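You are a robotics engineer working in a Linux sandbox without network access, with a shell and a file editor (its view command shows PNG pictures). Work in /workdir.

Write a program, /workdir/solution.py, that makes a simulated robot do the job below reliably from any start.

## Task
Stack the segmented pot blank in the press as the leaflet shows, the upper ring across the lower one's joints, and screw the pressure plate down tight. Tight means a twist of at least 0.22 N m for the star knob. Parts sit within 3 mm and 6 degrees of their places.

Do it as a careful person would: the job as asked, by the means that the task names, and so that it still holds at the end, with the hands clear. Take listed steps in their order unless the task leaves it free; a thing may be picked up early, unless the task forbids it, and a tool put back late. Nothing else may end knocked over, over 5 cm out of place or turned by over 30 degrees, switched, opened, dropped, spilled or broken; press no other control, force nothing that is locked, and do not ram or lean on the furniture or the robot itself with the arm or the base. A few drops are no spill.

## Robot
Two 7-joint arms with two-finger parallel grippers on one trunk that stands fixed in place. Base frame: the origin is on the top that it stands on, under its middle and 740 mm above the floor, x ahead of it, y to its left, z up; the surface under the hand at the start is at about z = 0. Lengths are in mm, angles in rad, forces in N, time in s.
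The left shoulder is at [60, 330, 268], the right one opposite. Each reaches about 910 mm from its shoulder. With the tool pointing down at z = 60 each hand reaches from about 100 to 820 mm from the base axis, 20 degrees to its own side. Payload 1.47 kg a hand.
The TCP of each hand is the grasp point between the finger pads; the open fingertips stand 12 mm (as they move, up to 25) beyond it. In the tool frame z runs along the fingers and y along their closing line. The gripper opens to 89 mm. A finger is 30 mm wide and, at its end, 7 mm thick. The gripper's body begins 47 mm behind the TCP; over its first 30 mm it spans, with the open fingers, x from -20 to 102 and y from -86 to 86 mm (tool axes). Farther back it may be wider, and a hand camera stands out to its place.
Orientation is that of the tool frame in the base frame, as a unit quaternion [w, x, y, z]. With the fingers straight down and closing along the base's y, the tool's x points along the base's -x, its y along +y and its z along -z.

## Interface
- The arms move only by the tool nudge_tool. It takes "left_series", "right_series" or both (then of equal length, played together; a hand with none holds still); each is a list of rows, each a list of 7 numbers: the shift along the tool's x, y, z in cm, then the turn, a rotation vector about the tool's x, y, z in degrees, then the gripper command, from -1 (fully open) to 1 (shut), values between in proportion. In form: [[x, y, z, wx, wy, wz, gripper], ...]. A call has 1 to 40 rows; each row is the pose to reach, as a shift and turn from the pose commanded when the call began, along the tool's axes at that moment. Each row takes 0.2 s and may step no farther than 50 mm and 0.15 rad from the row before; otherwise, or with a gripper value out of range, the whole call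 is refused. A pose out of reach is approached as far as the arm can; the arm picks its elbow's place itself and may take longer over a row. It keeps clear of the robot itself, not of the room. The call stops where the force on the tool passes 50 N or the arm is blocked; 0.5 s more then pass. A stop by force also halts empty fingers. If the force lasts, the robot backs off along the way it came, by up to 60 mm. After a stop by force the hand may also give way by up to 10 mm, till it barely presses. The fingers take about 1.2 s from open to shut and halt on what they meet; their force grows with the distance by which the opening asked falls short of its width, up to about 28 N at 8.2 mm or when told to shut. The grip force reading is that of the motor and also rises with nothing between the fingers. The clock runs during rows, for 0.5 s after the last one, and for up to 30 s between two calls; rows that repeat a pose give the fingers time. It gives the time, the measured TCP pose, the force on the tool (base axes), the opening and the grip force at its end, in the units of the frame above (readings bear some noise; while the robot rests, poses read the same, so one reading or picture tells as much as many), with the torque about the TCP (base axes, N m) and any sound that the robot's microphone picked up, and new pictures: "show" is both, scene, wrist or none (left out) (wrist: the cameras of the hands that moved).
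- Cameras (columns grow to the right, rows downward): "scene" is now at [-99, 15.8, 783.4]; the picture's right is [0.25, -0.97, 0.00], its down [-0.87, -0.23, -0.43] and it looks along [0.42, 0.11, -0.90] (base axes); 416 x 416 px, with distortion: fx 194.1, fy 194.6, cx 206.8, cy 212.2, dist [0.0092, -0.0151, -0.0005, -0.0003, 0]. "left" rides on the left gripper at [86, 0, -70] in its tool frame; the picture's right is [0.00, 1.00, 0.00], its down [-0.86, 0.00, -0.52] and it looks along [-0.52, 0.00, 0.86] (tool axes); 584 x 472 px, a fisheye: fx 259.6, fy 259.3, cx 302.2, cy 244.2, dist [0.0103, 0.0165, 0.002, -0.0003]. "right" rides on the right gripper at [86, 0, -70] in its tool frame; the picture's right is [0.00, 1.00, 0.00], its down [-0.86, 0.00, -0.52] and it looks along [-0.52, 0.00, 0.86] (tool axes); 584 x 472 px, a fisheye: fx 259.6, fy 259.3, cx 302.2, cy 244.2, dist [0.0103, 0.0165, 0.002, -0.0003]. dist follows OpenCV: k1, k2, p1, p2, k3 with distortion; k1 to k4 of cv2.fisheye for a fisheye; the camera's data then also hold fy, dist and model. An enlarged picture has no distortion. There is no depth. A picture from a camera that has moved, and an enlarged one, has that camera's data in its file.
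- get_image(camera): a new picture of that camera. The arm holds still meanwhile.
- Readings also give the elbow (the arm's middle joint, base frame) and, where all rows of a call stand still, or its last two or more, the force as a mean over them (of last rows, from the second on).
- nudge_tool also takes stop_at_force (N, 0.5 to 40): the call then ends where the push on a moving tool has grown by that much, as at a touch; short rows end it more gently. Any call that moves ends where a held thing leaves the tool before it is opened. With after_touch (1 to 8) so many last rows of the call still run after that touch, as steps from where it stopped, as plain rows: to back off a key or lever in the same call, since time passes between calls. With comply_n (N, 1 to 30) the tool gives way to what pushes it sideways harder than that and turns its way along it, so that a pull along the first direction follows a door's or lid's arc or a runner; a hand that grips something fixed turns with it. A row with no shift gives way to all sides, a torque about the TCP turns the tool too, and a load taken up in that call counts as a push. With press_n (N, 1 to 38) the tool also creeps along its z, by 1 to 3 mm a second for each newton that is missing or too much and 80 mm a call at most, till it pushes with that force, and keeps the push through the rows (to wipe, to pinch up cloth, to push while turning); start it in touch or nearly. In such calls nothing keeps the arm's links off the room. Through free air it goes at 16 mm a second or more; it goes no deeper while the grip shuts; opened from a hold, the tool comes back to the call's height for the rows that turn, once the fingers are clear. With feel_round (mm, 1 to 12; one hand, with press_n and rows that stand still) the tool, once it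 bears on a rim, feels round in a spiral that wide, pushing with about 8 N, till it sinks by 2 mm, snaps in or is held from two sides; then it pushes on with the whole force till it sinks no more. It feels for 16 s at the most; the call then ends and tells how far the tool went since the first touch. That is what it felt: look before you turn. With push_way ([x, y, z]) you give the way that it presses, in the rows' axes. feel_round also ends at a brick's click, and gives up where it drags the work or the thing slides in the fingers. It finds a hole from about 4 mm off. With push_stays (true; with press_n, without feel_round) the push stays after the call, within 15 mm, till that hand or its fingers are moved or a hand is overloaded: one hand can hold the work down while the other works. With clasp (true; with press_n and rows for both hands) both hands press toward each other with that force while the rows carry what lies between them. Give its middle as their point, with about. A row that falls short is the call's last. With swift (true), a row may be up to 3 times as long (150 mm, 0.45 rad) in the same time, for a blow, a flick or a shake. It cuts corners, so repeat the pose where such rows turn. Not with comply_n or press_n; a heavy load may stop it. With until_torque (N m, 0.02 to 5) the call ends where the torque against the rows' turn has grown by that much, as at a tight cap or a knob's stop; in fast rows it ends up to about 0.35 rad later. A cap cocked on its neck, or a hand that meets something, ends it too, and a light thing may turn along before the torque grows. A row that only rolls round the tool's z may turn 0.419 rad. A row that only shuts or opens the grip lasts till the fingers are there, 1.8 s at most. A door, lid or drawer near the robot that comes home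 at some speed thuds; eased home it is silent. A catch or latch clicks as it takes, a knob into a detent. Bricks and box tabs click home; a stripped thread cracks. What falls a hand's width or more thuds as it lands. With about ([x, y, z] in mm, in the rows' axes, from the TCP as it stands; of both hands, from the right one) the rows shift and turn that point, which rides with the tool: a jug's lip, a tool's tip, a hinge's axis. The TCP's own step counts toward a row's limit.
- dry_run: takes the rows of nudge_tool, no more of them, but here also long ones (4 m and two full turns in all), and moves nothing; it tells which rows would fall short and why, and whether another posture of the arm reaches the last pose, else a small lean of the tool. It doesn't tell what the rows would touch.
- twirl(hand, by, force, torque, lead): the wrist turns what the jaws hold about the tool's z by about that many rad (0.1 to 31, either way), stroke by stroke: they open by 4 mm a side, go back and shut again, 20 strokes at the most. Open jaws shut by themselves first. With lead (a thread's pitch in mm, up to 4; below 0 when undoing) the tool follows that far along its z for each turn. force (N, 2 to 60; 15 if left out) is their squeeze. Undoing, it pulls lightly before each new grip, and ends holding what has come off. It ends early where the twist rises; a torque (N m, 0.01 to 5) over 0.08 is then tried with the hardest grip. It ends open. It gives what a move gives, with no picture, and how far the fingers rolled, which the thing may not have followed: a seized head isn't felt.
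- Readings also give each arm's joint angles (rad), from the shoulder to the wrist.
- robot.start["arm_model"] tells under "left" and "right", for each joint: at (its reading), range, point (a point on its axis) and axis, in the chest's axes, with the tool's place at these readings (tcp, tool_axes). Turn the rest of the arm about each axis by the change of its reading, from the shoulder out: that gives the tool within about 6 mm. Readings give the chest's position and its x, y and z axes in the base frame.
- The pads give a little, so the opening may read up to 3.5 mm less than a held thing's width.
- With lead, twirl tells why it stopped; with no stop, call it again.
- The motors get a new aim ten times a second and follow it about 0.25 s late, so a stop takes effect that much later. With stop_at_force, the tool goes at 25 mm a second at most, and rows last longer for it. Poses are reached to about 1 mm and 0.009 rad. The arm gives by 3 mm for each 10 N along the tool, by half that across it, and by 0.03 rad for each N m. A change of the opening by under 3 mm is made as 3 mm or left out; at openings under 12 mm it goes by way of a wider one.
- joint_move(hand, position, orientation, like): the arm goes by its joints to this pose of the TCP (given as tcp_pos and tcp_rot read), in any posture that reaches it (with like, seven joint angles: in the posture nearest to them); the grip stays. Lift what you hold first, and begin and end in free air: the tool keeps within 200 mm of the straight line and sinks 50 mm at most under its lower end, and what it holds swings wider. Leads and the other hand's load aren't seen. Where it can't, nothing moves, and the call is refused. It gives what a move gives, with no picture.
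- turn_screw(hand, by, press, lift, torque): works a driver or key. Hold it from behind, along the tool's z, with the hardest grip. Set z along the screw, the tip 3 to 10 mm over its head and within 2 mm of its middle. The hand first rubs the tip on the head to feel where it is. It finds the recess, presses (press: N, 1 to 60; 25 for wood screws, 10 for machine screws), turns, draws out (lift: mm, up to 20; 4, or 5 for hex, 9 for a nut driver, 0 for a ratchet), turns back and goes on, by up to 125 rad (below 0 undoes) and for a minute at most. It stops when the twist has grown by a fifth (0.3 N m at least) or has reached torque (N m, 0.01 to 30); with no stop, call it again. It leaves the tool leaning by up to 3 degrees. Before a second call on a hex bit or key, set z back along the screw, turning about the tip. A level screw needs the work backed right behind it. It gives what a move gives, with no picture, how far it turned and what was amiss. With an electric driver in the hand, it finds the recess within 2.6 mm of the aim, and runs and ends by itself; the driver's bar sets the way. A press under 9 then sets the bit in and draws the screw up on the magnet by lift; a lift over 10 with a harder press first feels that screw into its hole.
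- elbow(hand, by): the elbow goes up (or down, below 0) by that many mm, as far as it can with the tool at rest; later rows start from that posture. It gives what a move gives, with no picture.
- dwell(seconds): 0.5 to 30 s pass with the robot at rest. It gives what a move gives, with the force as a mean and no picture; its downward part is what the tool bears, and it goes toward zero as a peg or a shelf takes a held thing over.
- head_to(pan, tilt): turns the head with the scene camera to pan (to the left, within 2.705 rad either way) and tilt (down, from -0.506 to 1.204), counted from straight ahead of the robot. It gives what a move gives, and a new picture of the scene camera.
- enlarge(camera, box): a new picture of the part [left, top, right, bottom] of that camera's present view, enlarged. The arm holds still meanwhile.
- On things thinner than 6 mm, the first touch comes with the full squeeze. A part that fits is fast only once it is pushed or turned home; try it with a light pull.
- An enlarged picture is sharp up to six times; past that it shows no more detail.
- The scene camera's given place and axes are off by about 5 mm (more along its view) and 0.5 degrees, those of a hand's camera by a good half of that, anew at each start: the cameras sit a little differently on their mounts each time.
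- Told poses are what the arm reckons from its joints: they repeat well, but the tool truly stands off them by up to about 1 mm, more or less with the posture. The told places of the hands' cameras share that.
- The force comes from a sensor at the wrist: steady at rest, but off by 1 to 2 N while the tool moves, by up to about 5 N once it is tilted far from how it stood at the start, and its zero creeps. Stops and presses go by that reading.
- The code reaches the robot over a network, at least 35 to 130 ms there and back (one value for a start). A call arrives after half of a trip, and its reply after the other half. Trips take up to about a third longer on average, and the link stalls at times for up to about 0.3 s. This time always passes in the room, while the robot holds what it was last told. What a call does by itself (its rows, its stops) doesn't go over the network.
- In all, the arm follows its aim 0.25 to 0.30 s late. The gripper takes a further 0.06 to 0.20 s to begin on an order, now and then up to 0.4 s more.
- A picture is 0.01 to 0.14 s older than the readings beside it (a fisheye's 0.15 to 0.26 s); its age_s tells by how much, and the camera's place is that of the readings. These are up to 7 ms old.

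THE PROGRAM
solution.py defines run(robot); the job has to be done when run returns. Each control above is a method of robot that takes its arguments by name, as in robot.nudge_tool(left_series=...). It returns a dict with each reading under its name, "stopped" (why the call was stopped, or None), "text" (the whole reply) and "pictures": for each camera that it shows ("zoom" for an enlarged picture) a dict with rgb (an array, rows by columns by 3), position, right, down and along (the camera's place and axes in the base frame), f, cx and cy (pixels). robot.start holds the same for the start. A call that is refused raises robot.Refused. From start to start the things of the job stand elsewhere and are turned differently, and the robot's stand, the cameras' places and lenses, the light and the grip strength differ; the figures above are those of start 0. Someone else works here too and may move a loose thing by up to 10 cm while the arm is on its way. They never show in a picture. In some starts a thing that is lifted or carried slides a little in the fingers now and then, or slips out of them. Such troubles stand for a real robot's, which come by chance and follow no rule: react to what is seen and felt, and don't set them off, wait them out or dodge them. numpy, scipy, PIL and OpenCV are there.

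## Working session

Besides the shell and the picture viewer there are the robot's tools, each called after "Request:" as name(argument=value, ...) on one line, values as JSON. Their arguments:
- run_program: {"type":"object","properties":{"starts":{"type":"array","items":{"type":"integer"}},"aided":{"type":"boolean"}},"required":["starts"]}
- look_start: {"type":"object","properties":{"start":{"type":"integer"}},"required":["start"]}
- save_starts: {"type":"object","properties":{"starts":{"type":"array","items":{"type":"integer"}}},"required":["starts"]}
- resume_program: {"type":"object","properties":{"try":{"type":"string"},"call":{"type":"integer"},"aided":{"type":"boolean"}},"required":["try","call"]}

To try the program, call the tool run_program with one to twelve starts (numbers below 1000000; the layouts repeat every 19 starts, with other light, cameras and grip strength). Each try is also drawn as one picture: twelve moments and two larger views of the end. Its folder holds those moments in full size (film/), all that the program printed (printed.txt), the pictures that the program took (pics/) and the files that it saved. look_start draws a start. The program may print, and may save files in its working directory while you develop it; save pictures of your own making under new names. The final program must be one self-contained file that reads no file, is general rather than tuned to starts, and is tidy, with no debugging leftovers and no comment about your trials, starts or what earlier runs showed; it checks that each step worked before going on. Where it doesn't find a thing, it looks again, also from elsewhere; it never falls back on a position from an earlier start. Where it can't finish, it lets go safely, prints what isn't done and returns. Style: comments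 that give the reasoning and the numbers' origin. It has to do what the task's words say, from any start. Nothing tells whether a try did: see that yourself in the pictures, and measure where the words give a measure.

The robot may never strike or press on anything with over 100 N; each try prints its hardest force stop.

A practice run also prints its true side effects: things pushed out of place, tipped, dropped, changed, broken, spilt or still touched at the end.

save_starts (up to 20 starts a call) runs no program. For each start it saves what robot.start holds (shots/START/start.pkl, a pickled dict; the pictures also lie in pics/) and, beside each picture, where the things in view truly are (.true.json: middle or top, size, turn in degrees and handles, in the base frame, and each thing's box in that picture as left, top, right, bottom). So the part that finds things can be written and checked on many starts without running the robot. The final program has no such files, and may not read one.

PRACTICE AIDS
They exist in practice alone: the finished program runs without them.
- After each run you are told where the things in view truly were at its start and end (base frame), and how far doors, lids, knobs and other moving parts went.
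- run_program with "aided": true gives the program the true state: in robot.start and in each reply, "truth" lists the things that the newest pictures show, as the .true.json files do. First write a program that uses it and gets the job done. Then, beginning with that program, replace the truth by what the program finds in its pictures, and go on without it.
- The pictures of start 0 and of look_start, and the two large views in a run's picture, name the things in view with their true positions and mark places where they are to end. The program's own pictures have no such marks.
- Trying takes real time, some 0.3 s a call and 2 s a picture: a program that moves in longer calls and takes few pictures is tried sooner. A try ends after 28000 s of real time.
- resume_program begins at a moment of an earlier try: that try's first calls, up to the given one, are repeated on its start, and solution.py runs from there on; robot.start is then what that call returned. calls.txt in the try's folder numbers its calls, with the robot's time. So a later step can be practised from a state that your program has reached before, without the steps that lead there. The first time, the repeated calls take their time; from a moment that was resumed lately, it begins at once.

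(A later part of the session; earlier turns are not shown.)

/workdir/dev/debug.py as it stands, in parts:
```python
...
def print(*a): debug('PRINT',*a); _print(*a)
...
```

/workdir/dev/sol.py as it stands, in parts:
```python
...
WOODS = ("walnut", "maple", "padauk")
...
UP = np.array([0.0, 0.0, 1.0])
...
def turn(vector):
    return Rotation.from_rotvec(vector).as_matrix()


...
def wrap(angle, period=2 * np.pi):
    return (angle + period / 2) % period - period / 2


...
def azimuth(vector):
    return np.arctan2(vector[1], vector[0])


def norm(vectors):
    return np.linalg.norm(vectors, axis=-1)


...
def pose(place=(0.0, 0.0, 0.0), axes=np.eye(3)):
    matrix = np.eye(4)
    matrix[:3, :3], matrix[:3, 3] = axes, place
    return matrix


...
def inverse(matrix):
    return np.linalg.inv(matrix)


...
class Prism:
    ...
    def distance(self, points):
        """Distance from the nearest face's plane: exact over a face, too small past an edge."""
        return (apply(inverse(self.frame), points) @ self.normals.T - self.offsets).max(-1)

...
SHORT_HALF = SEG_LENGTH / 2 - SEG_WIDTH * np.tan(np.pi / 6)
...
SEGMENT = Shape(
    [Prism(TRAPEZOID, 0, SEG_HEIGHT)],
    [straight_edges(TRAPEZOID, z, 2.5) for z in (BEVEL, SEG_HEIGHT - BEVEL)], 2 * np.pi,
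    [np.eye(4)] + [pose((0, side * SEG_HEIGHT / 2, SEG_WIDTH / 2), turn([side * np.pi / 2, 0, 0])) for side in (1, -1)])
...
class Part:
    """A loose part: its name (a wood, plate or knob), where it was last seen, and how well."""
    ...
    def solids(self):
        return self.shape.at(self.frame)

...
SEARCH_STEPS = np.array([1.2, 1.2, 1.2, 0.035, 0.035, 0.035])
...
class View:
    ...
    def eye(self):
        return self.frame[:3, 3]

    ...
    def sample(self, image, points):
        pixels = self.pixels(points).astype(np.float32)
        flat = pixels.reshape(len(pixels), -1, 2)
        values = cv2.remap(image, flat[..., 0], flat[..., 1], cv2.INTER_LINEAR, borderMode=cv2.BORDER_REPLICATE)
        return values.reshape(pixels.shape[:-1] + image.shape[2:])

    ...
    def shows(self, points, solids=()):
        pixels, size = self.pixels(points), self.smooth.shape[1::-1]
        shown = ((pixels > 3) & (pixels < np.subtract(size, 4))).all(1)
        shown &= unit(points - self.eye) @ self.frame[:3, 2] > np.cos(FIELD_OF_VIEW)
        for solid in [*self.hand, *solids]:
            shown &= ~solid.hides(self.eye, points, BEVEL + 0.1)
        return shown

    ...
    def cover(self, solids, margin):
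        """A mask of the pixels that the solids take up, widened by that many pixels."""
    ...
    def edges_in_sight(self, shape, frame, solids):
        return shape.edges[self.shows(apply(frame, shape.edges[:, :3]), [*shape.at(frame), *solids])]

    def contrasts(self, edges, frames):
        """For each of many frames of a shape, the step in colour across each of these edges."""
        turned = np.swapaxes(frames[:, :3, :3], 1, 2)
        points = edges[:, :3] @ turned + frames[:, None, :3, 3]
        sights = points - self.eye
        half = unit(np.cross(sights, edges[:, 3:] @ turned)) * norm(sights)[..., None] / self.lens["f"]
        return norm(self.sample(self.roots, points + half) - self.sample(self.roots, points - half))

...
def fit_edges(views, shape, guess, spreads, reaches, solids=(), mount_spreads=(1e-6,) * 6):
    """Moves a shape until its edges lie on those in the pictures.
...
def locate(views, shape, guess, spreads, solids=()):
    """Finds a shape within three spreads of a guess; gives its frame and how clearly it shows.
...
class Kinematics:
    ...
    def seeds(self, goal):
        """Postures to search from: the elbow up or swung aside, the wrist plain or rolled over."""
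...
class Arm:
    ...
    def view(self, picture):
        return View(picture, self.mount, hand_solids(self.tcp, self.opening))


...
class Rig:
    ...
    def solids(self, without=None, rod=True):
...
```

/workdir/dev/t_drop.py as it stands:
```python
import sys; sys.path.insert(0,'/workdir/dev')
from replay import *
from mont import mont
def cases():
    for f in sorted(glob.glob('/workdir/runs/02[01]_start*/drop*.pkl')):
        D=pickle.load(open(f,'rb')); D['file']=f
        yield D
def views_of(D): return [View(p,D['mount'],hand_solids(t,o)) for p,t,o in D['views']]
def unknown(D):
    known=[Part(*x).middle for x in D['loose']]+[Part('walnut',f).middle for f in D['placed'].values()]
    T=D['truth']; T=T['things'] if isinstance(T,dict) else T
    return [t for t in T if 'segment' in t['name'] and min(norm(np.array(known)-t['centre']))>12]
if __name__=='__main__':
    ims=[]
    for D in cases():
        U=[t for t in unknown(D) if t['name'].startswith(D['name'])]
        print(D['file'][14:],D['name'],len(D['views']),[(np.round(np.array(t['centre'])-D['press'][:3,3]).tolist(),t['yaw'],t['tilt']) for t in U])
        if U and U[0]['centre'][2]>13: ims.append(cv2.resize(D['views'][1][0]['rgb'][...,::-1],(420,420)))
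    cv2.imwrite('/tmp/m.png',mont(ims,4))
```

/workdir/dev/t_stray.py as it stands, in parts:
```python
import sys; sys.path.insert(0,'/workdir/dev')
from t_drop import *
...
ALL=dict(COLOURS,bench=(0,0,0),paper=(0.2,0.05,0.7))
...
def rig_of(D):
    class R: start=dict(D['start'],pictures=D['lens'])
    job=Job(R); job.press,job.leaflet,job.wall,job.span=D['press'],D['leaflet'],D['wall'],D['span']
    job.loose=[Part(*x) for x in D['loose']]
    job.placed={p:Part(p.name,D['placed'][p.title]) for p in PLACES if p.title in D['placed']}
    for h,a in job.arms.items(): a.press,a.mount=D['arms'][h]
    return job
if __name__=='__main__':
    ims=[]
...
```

View /tmp/m.png

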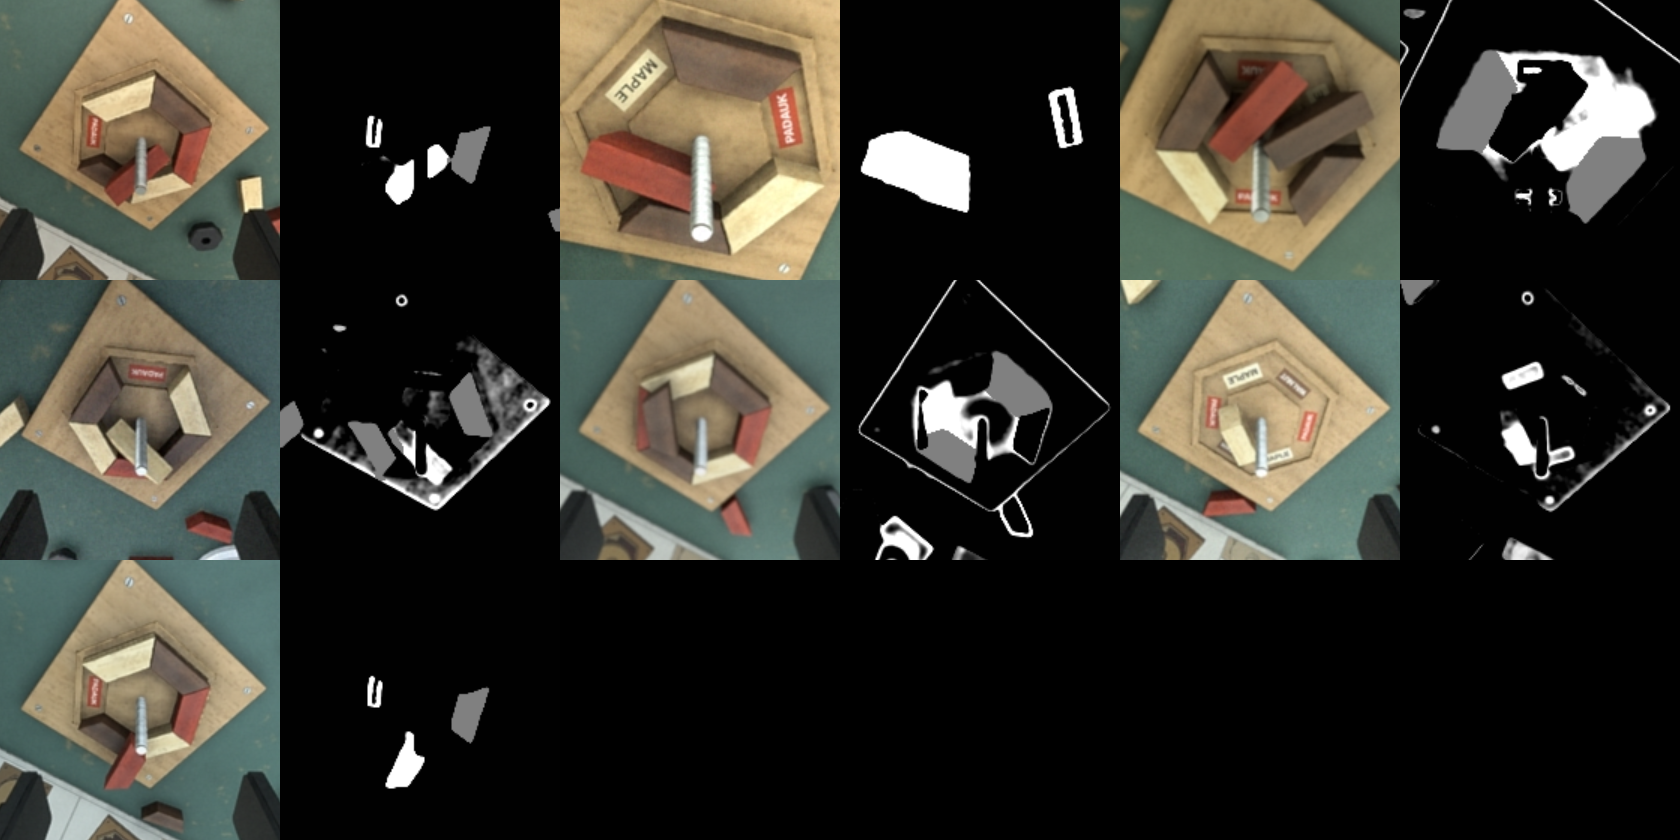

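```bash
cd /workdir && cat > dev/t_stray2.py <<'E'
import sys; sys.path.insert(0,'/workdir/dev')
from t_stray import *
WB=float(os.environ.get('WB',0.1)); LAM=float(os.environ.get('LAM',1.0))
def evidence(view,name,same):
    misfits={k:norm((view.colours-c)*[1,1,WB]) for k,c in ALL.items()}
    own=misfits.pop(name)
    e=np.clip((np.min(list(misfits.values()),axis=0)-own)/0.05,-1,1).astype(np.float32)
    return np.where(view.cover(same,2),np.minimum(e,0),e)
def anneal(score,frames,steps,random,count,keep):
    for step in steps:
        frames=frames[random.integers(len(frames),size=count)].copy() if len(frames)!=count else frames
        moves=random.normal(size=(count,6))*step*SEARCH_STEPS/1.2*[1,1,1,2,1,1]
        d=np.tile(np.eye(4),(count,1,1)); d[:,:3,:3],d[:,:3,3]=turn(moves[:,3:]),moves[:,:3]
        c=pose(UP*11)
        frames=frames@c@d@inverse(c)
        s=score(frames); order=np.argsort(-s)[:keep]; frames,s=frames[order],s[order]
    return frames,s
def find_stray(views,name,same,solids,centre,random):
    cell=3.0; low=centre*[1,1,0]-[180,180,0]
    grid=low+cell*np.moveaxis(np.mgrid[:121,:121,:34],0,-1)
    votes=np.zeros(grid.shape[:3]); maps=[evidence(v,name,same) for v in views]
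    for v,e in zip(views,maps): votes+=v.sample(e,grid)/len(views)
    near=cv2.dilate((votes>-0.5).astype(np.uint8),np.ones((9,9)))>0
    pts=grid[near]
    votes[near]=np.mean([v.sample(e,grid)[near]*v.shows(pts,solids) for v,e in zip(views,maps)],axis=0)-1.0*(np.min([s.distance(pts) for s in solids],axis=0)<-1)
    inner=np.array(list(product(np.linspace(-1,1,9),(-10,0,10),(2,11,20)))); inner[:,0]*=np.interp(inner[:,1],(-12,12),(35.5,SHORT_HALF))-2
    def colour(frames):
        p=(inner@np.swapaxes(frames[:,:3,:3],1,2)+frames[:,None,:3,3]-low)/cell
        return map_coordinates(votes,np.moveaxis(p,2,0),order=1,cval=-2).mean(1)
    from scipy.ndimage import gaussian_filter
    sm=gaussian_filter(votes,2.5,mode='constant',cval=-1); seeds=grid.reshape(-1,3)[np.argsort(-sm.ravel())[:600]]
    out=[]
    for trial in range(8):
        n=1500
        frames=np.tile(np.eye(4),(n,1,1)); frames[:,:3,:3]=Rotation.random(n,random_state=random).as_matrix()
        frames[:,:3,3]=seeds[random.integers(len(seeds),size=n)]-11*frames[:,:3,2]
        frames,s=anneal(colour,frames,(1,5,4,3,2),random,n,30)
        for steps in ((3,2.5,2),(1.5,1,0.7,0.5)):
            sights=[(v,v.edges_in_sight(SEGMENT,frames[0],solids)[::2]) for v in views]
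            def both(fr): return colour(fr)+LAM*np.sqrt(np.hstack([v.contrasts(e,fr) for v,e in sights if len(e)]+[np.zeros((len(fr),1))])).mean(1)
            frames,s=anneal(both,frames,steps,random,500,15)
        f,share=fit_edges(views,SEGMENT,frames[0],SEARCH_STEPS,(2,1.5),solids)
        out.append((s[0],colour(f[None])[0],share,f))
    return out
def describe(f,t):
    p=Part('walnut',f); return 'err %s yaw %.0f tilt %.0f/%d'%(np.round(p.middle-t['centre'],1),np.degrees(wrap(azimuth(f[:3,0])-np.radians(t['yaw']),np.pi)),np.degrees(np.arccos(abs(f[2,2]))),min(t['tilt'],180-t['tilt']))
if __name__=='__main__':
    for D in cases():
        U=[t for t in unknown(D) if t['name'].startswith(D['name'])]
        if U[0]['centre'][2]<13 and len(sys.argv)<2: continue
        job=rig_of(D); V=views_of(D); t0=time.time()
        same=[s for p in [*job.loose,*job.placed.values()] if p.name==D['name'] for s in p.solids()]
        out=find_stray(V,D['name'],same,job.solids(),job.press[:3,3],np.random.default_rng(0))
        print(D['file'][14:],D['name'],'%.1fs'%(time.time()-t0))
        for s,c,sh,f in sorted(out,key=lambda o:-o[0])[:3]: print('    %.2f col %.2f share %.2f'%(s,c,sh),describe(f,U[0]))
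E
python dev/t_stray2.py
```

```text
020_start0/drop2.pkl padauk 2.4s
    2.15 col 0.81 share 0.45 err [-0.2 -0.7 -1.5] yaw 0 tilt 84/81
    2.15 col 0.81 share 0.47 err [-0.3 -0.6 -1.2] yaw 0 tilt 84/81
    2.14 col 0.81 share 0.48 err [ 0.1 -0.7 -1.2] yaw 0 tilt 84/81
020_start13/drop0.pkl padauk 2.7s
    2.42 col 0.93 share 0.44 err [ 0.3 -0.4 -1.5] yaw 0 tilt 89/90
    2.42 col 0.92 share 0.41 err [ 0.3 -0.3 -1.8] yaw 0 tilt 89/90
    2.40 col 0.92 share 0.39 err [ 0.3 -0.  -1.8] yaw 0 tilt 90/90
020_start13/drop2.pkl walnut 4.7s
    1.99 col 0.63 share 0.34 err [-0.6  1.3 -0.8] yaw -0 tilt 88/90
    1.99 col 0.65 share 0.37 err [-0.2  2.2 -0.7] yaw -1 tilt 90/90
    1.98 col 0.63 share 0.43 err [-0.7  1.2 -1.4] yaw -0 tilt 87/90
020_start3/drop0.pkl maple 4.9s
    1.88 col 0.11 share 0.55 err [-0.6  0.4 -0.5] yaw 1 tilt 56/58
    1.88 col 0.10 share 0.58 err [-0.6  0.3 -0.4] yaw 1 tilt 56/58
    1.88 col 0.10 share 0.60 err [-0.3  0.3 -0.8] yaw 1 tilt 57/58
020_start5/drop1.pkl walnut 3.8s
    2.04 col 0.72 share 0.63 err [ 0.2  0.4 -0.3] yaw 1 tilt 0/0
    2.04 col 0.73 share 0.62 err [ 0.2  0.4 -0.3] yaw 1 tilt 1/0
    2.04 col 0.73 share 0.63 err [ 0.2  0.4 -0.3] yaw 1 tilt 1/0
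020_start7/drop1.pkl maple 5.2s
    2.16 col 0.65 share 0.40 err [ 1.  -0.5 -0. ] yaw 0 tilt 89/90
    2.13 col 0.65 share 0.40 err [ 1.1 -0.3  0. ] yaw 1 tilt 89/90
    2.12 col 0.64 share 0.38 err [ 0.8 -0.2 -0.5] yaw 1 tilt 88/90
020_start9/drop1.pkl padauk 2.7s
    2.46 col 0.84 share 0.74 err [ 0.2 -0.1 -0.4] yaw -0 tilt 0/0
    2.46 col 0.84 share 0.72 err [ 0.2 -0.1 -0.4] yaw -1 tilt 1/0
    2.45 col 0.84 share 0.74 err [ 0.2 -0.2 -0.4] yaw -1 tilt 1/0
```

```bash
cd /workdir && cat > dev/t_stray3.py <<'E'
import sys; sys.path.insert(0,'/workdir/dev')
from t_stray2 import *
part=int(sys.argv[1])
for i,D in enumerate(cases()):
    if i%2!=part: continue
    job=rig_of(D); V=views_of(D)
    for name in WOODS:
        U=[t for t in unknown(D) if t['name'].startswith(name)]
        if U and name!=D['name']: continue
        same=[s for p in [*job.loose,*job.placed.values()] if p.name==name for s in p.solids()]
        out=find_stray(V,name,same,job.solids(),job.press[:3,3],np.random.default_rng(0))
        s,c,sh,f=max(out,key=lambda o:o[0])
        cl=locate(V,SEGMENT,f,(1.3,1.3,1.3,.01,.01,.04),job.solids())[1]
        print('POS' if U else 'neg',name,D['file'][18:],'%.2f col %.2f share %.2f clar %.2f'%(s,c,sh,cl),describe(f,U[0]) if U else (Part('walnut',f).middle-job.press[:3,3]).round())
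E
(OMP_NUM_THREADS=1 python dev/t_stray3.py 0 > /tmp/a.txt & OMP_NUM_THREADS=1 python dev/t_stray3.py 1 > /tmp/b.txt; wait); cat /tmp/a.txt /tmp/b.txt | grep POS | sort -k4 -n;  cat /tmp/a.txt /tmp/b.txt | grep neg | sort -k4 -n -r | head -14
```

```text
POS walnut start15/drop0.pkl 1.31 col -0.19 share 0.42 clar 1.38 err [376.6 211.7  43.9] yaw 53 tilt 71/90
POS padauk start12/drop1.pkl 1.37 col 0.07 share 0.21 clar 1.12 err [ -0.9 -20.1  22. ] yaw -52 tilt 90/90
POS padauk start15/drop1.pkl 1.45 col 0.35 share 0.26 clar 1.19 err [  5.8 -21.   22.9] yaw -59 tilt 86/0
POS maple start15/drop2.pkl 1.62 col 0.14 share 0.54 clar 1.53 err [  -0.3 -204.6   19.2] yaw 77 tilt 59/0
POS padauk start8/drop2.pkl 1.76 col 0.38 share 0.42 clar 1.26 err [-4.7  2.1 18.2] yaw 8 tilt 74/0
POS maple start3/drop0.pkl 1.88 col 0.10 share 0.55 clar 1.47 err [-0.1  0.3 -1.2] yaw 1 tilt 56/58
POS walnut start13/drop2.pkl 1.99 col 0.63 share 0.34 clar 1.27 err [-0.6  1.3 -0.8] yaw -0 tilt 88/90
POS walnut start5/drop1.pkl 2.04 col 0.72 share 0.63 clar 1.41 err [ 0.2  0.4 -0.3] yaw 1 tilt 0/0
POS walnut start3/drop1.pkl 2.07 col 0.33 share 0.47 clar 1.38 err [ 0.5  0.6 -1.9] yaw -1 tilt 87/90
POS walnut start9/drop0.pkl 2.07 col 0.63 share 0.63 clar 1.33 err [ 0.6  1.4 -0.5] yaw -1 tilt 88/90
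POS padauk start0/drop2.pkl 2.15 col 0.81 share 0.45 clar 1.37 err [-0.2 -0.7 -1.5] yaw 0 tilt 84/81
POS maple start7/drop1.pkl 2.16 col 0.65 share 0.40 clar 1.40 err [ 1.  -0.5 -0. ] yaw 0 tilt 89/90
POS maple start9/drop2.pkl 2.19 col 0.62 share 0.43 clar 1.51 err [ 0.4 -1.2 12.4] yaw -16 tilt 72/90
POS walnut start12/drop2.pkl 2.21 col 0.82 share 0.69 clar 1.37 err [-144.1 -173.6   -1.2] yaw -43 tilt 1/0
POS walnut start1/drop0.pkl 2.37 col 0.72 share 0.81 clar 1.43 err [ 0.4 -0.1 -0.3] yaw 0 tilt 0/0
POS maple start5/drop2.pkl 2.41 col 0.81 share 0.22 clar 1.24 err [-0.2  4.1  4.6] yaw 2 tilt 71/0
POS padauk start13/drop0.pkl 2.42 col 0.93 share 0.44 clar 1.35 err [ 0.3 -0.4 -1.5] yaw 0 tilt 89/90
POS walnut start8/drop0.pkl 2.44 col 0.86 share 0.81 clar 1.48 err [ 0.6 -0.2 -1.1] yaw -0 tilt 0/0
POS padauk start9/drop1.pkl 2.46 col 0.84 share 0.74 clar 1.53 err [ 0.2 -0.1 -0.4] yaw -0 tilt 0/0
POS padauk start7/drop0.pkl 2.48 col 0.95 share 0.53 clar 1.35 err [ 1.2 -0.6  0.3] yaw -1 tilt 86/90
POS padauk start3/drop2.pkl 2.57 col 0.87 share 0.88 clar 1.39 err [-0.1  0.2  0.1] yaw -0 tilt 1/0
POS maple start0/drop1.pkl 2.61 col 0.57 share 0.44 clar 1.51 err [-2.9 -1.6  2.3] yaw 1 tilt 76/90
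POS maple start12/drop0.pkl 2.63 col 0.82 share 0.54 clar 1.50 err [0.1 1.8 3.8] yaw 0 tilt 73/90
POS maple start13/drop1.pkl 2.65 col 0.64 share 0.54 clar 1.35 err [-1.5  1.3  0.3] yaw -1 tilt 87/90
POS maple start8/drop1.pkl 2.73 col 0.39 share 0.76 clar 1.69 err [ 0.2 -0.1 -0.3] yaw -0 tilt 0/0
POS maple start1/drop1.pkl 3.00 col 0.80 share 0.73 clar 1.62 err [-0.  -0.1 -0.4] yaw 1 tilt 3/0
neg walnut start0/drop1.pkl 1.83 col -0.39 share 0.48 clar 1.53 [-14. 161.  55.]
neg maple start8/drop0.pkl 1.76 col -0.12 share 0.52 clar 1.25 [167. 160.  74.]
neg walnut start0/drop2.pkl 1.73 col -0.34 share 0.60 clar 2.02 [-16. 149.  71.]
neg maple start13/drop0.pkl 1.67 col 0.35 share 0.37 clar 1.44 [157. 106.  35.]
neg maple start9/drop0.pkl 1.64 col -0.28 share 0.59 clar 1.82 [153. 158.  64.]
neg maple start15/drop1.pkl 1.57 col 0.14 share 0.63 clar 1.56 [-76. -10.  28.]
neg maple start15/drop0.pkl 1.55 col 0.16 share 0.62 clar 1.54 [-74. -21.  30.]
neg maple start1/drop0.pkl 1.55 col 0.23 share 0.37 clar 1.47 [167. 136.  61.]
neg maple start7/drop0.pkl 1.33 col 0.21 share 0.24 clar 1.16 [171. 114.  36.]
neg walnut start7/drop1.pkl 1.23 col -0.29 share 0.41 clar 1.22 [-136.  -93.   63.]
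neg walnut start13/drop1.pkl 1.16 col -0.23 share 0.38 clar 1.39 [161.  -3.  53.]
neg walnut start13/drop0.pkl 1.14 col -0.18 share 0.40 clar 1.34 [161.  -7.  55.]
neg walnut start7/drop0.pkl 1.13 col -0.38 share 0.57 clar 1.31 [-142.  -99.   52.]
neg padauk start3/drop1.pkl 1.12 col -0.36 share 0.42 clar 1.22 [-149.  164.   37.]
```

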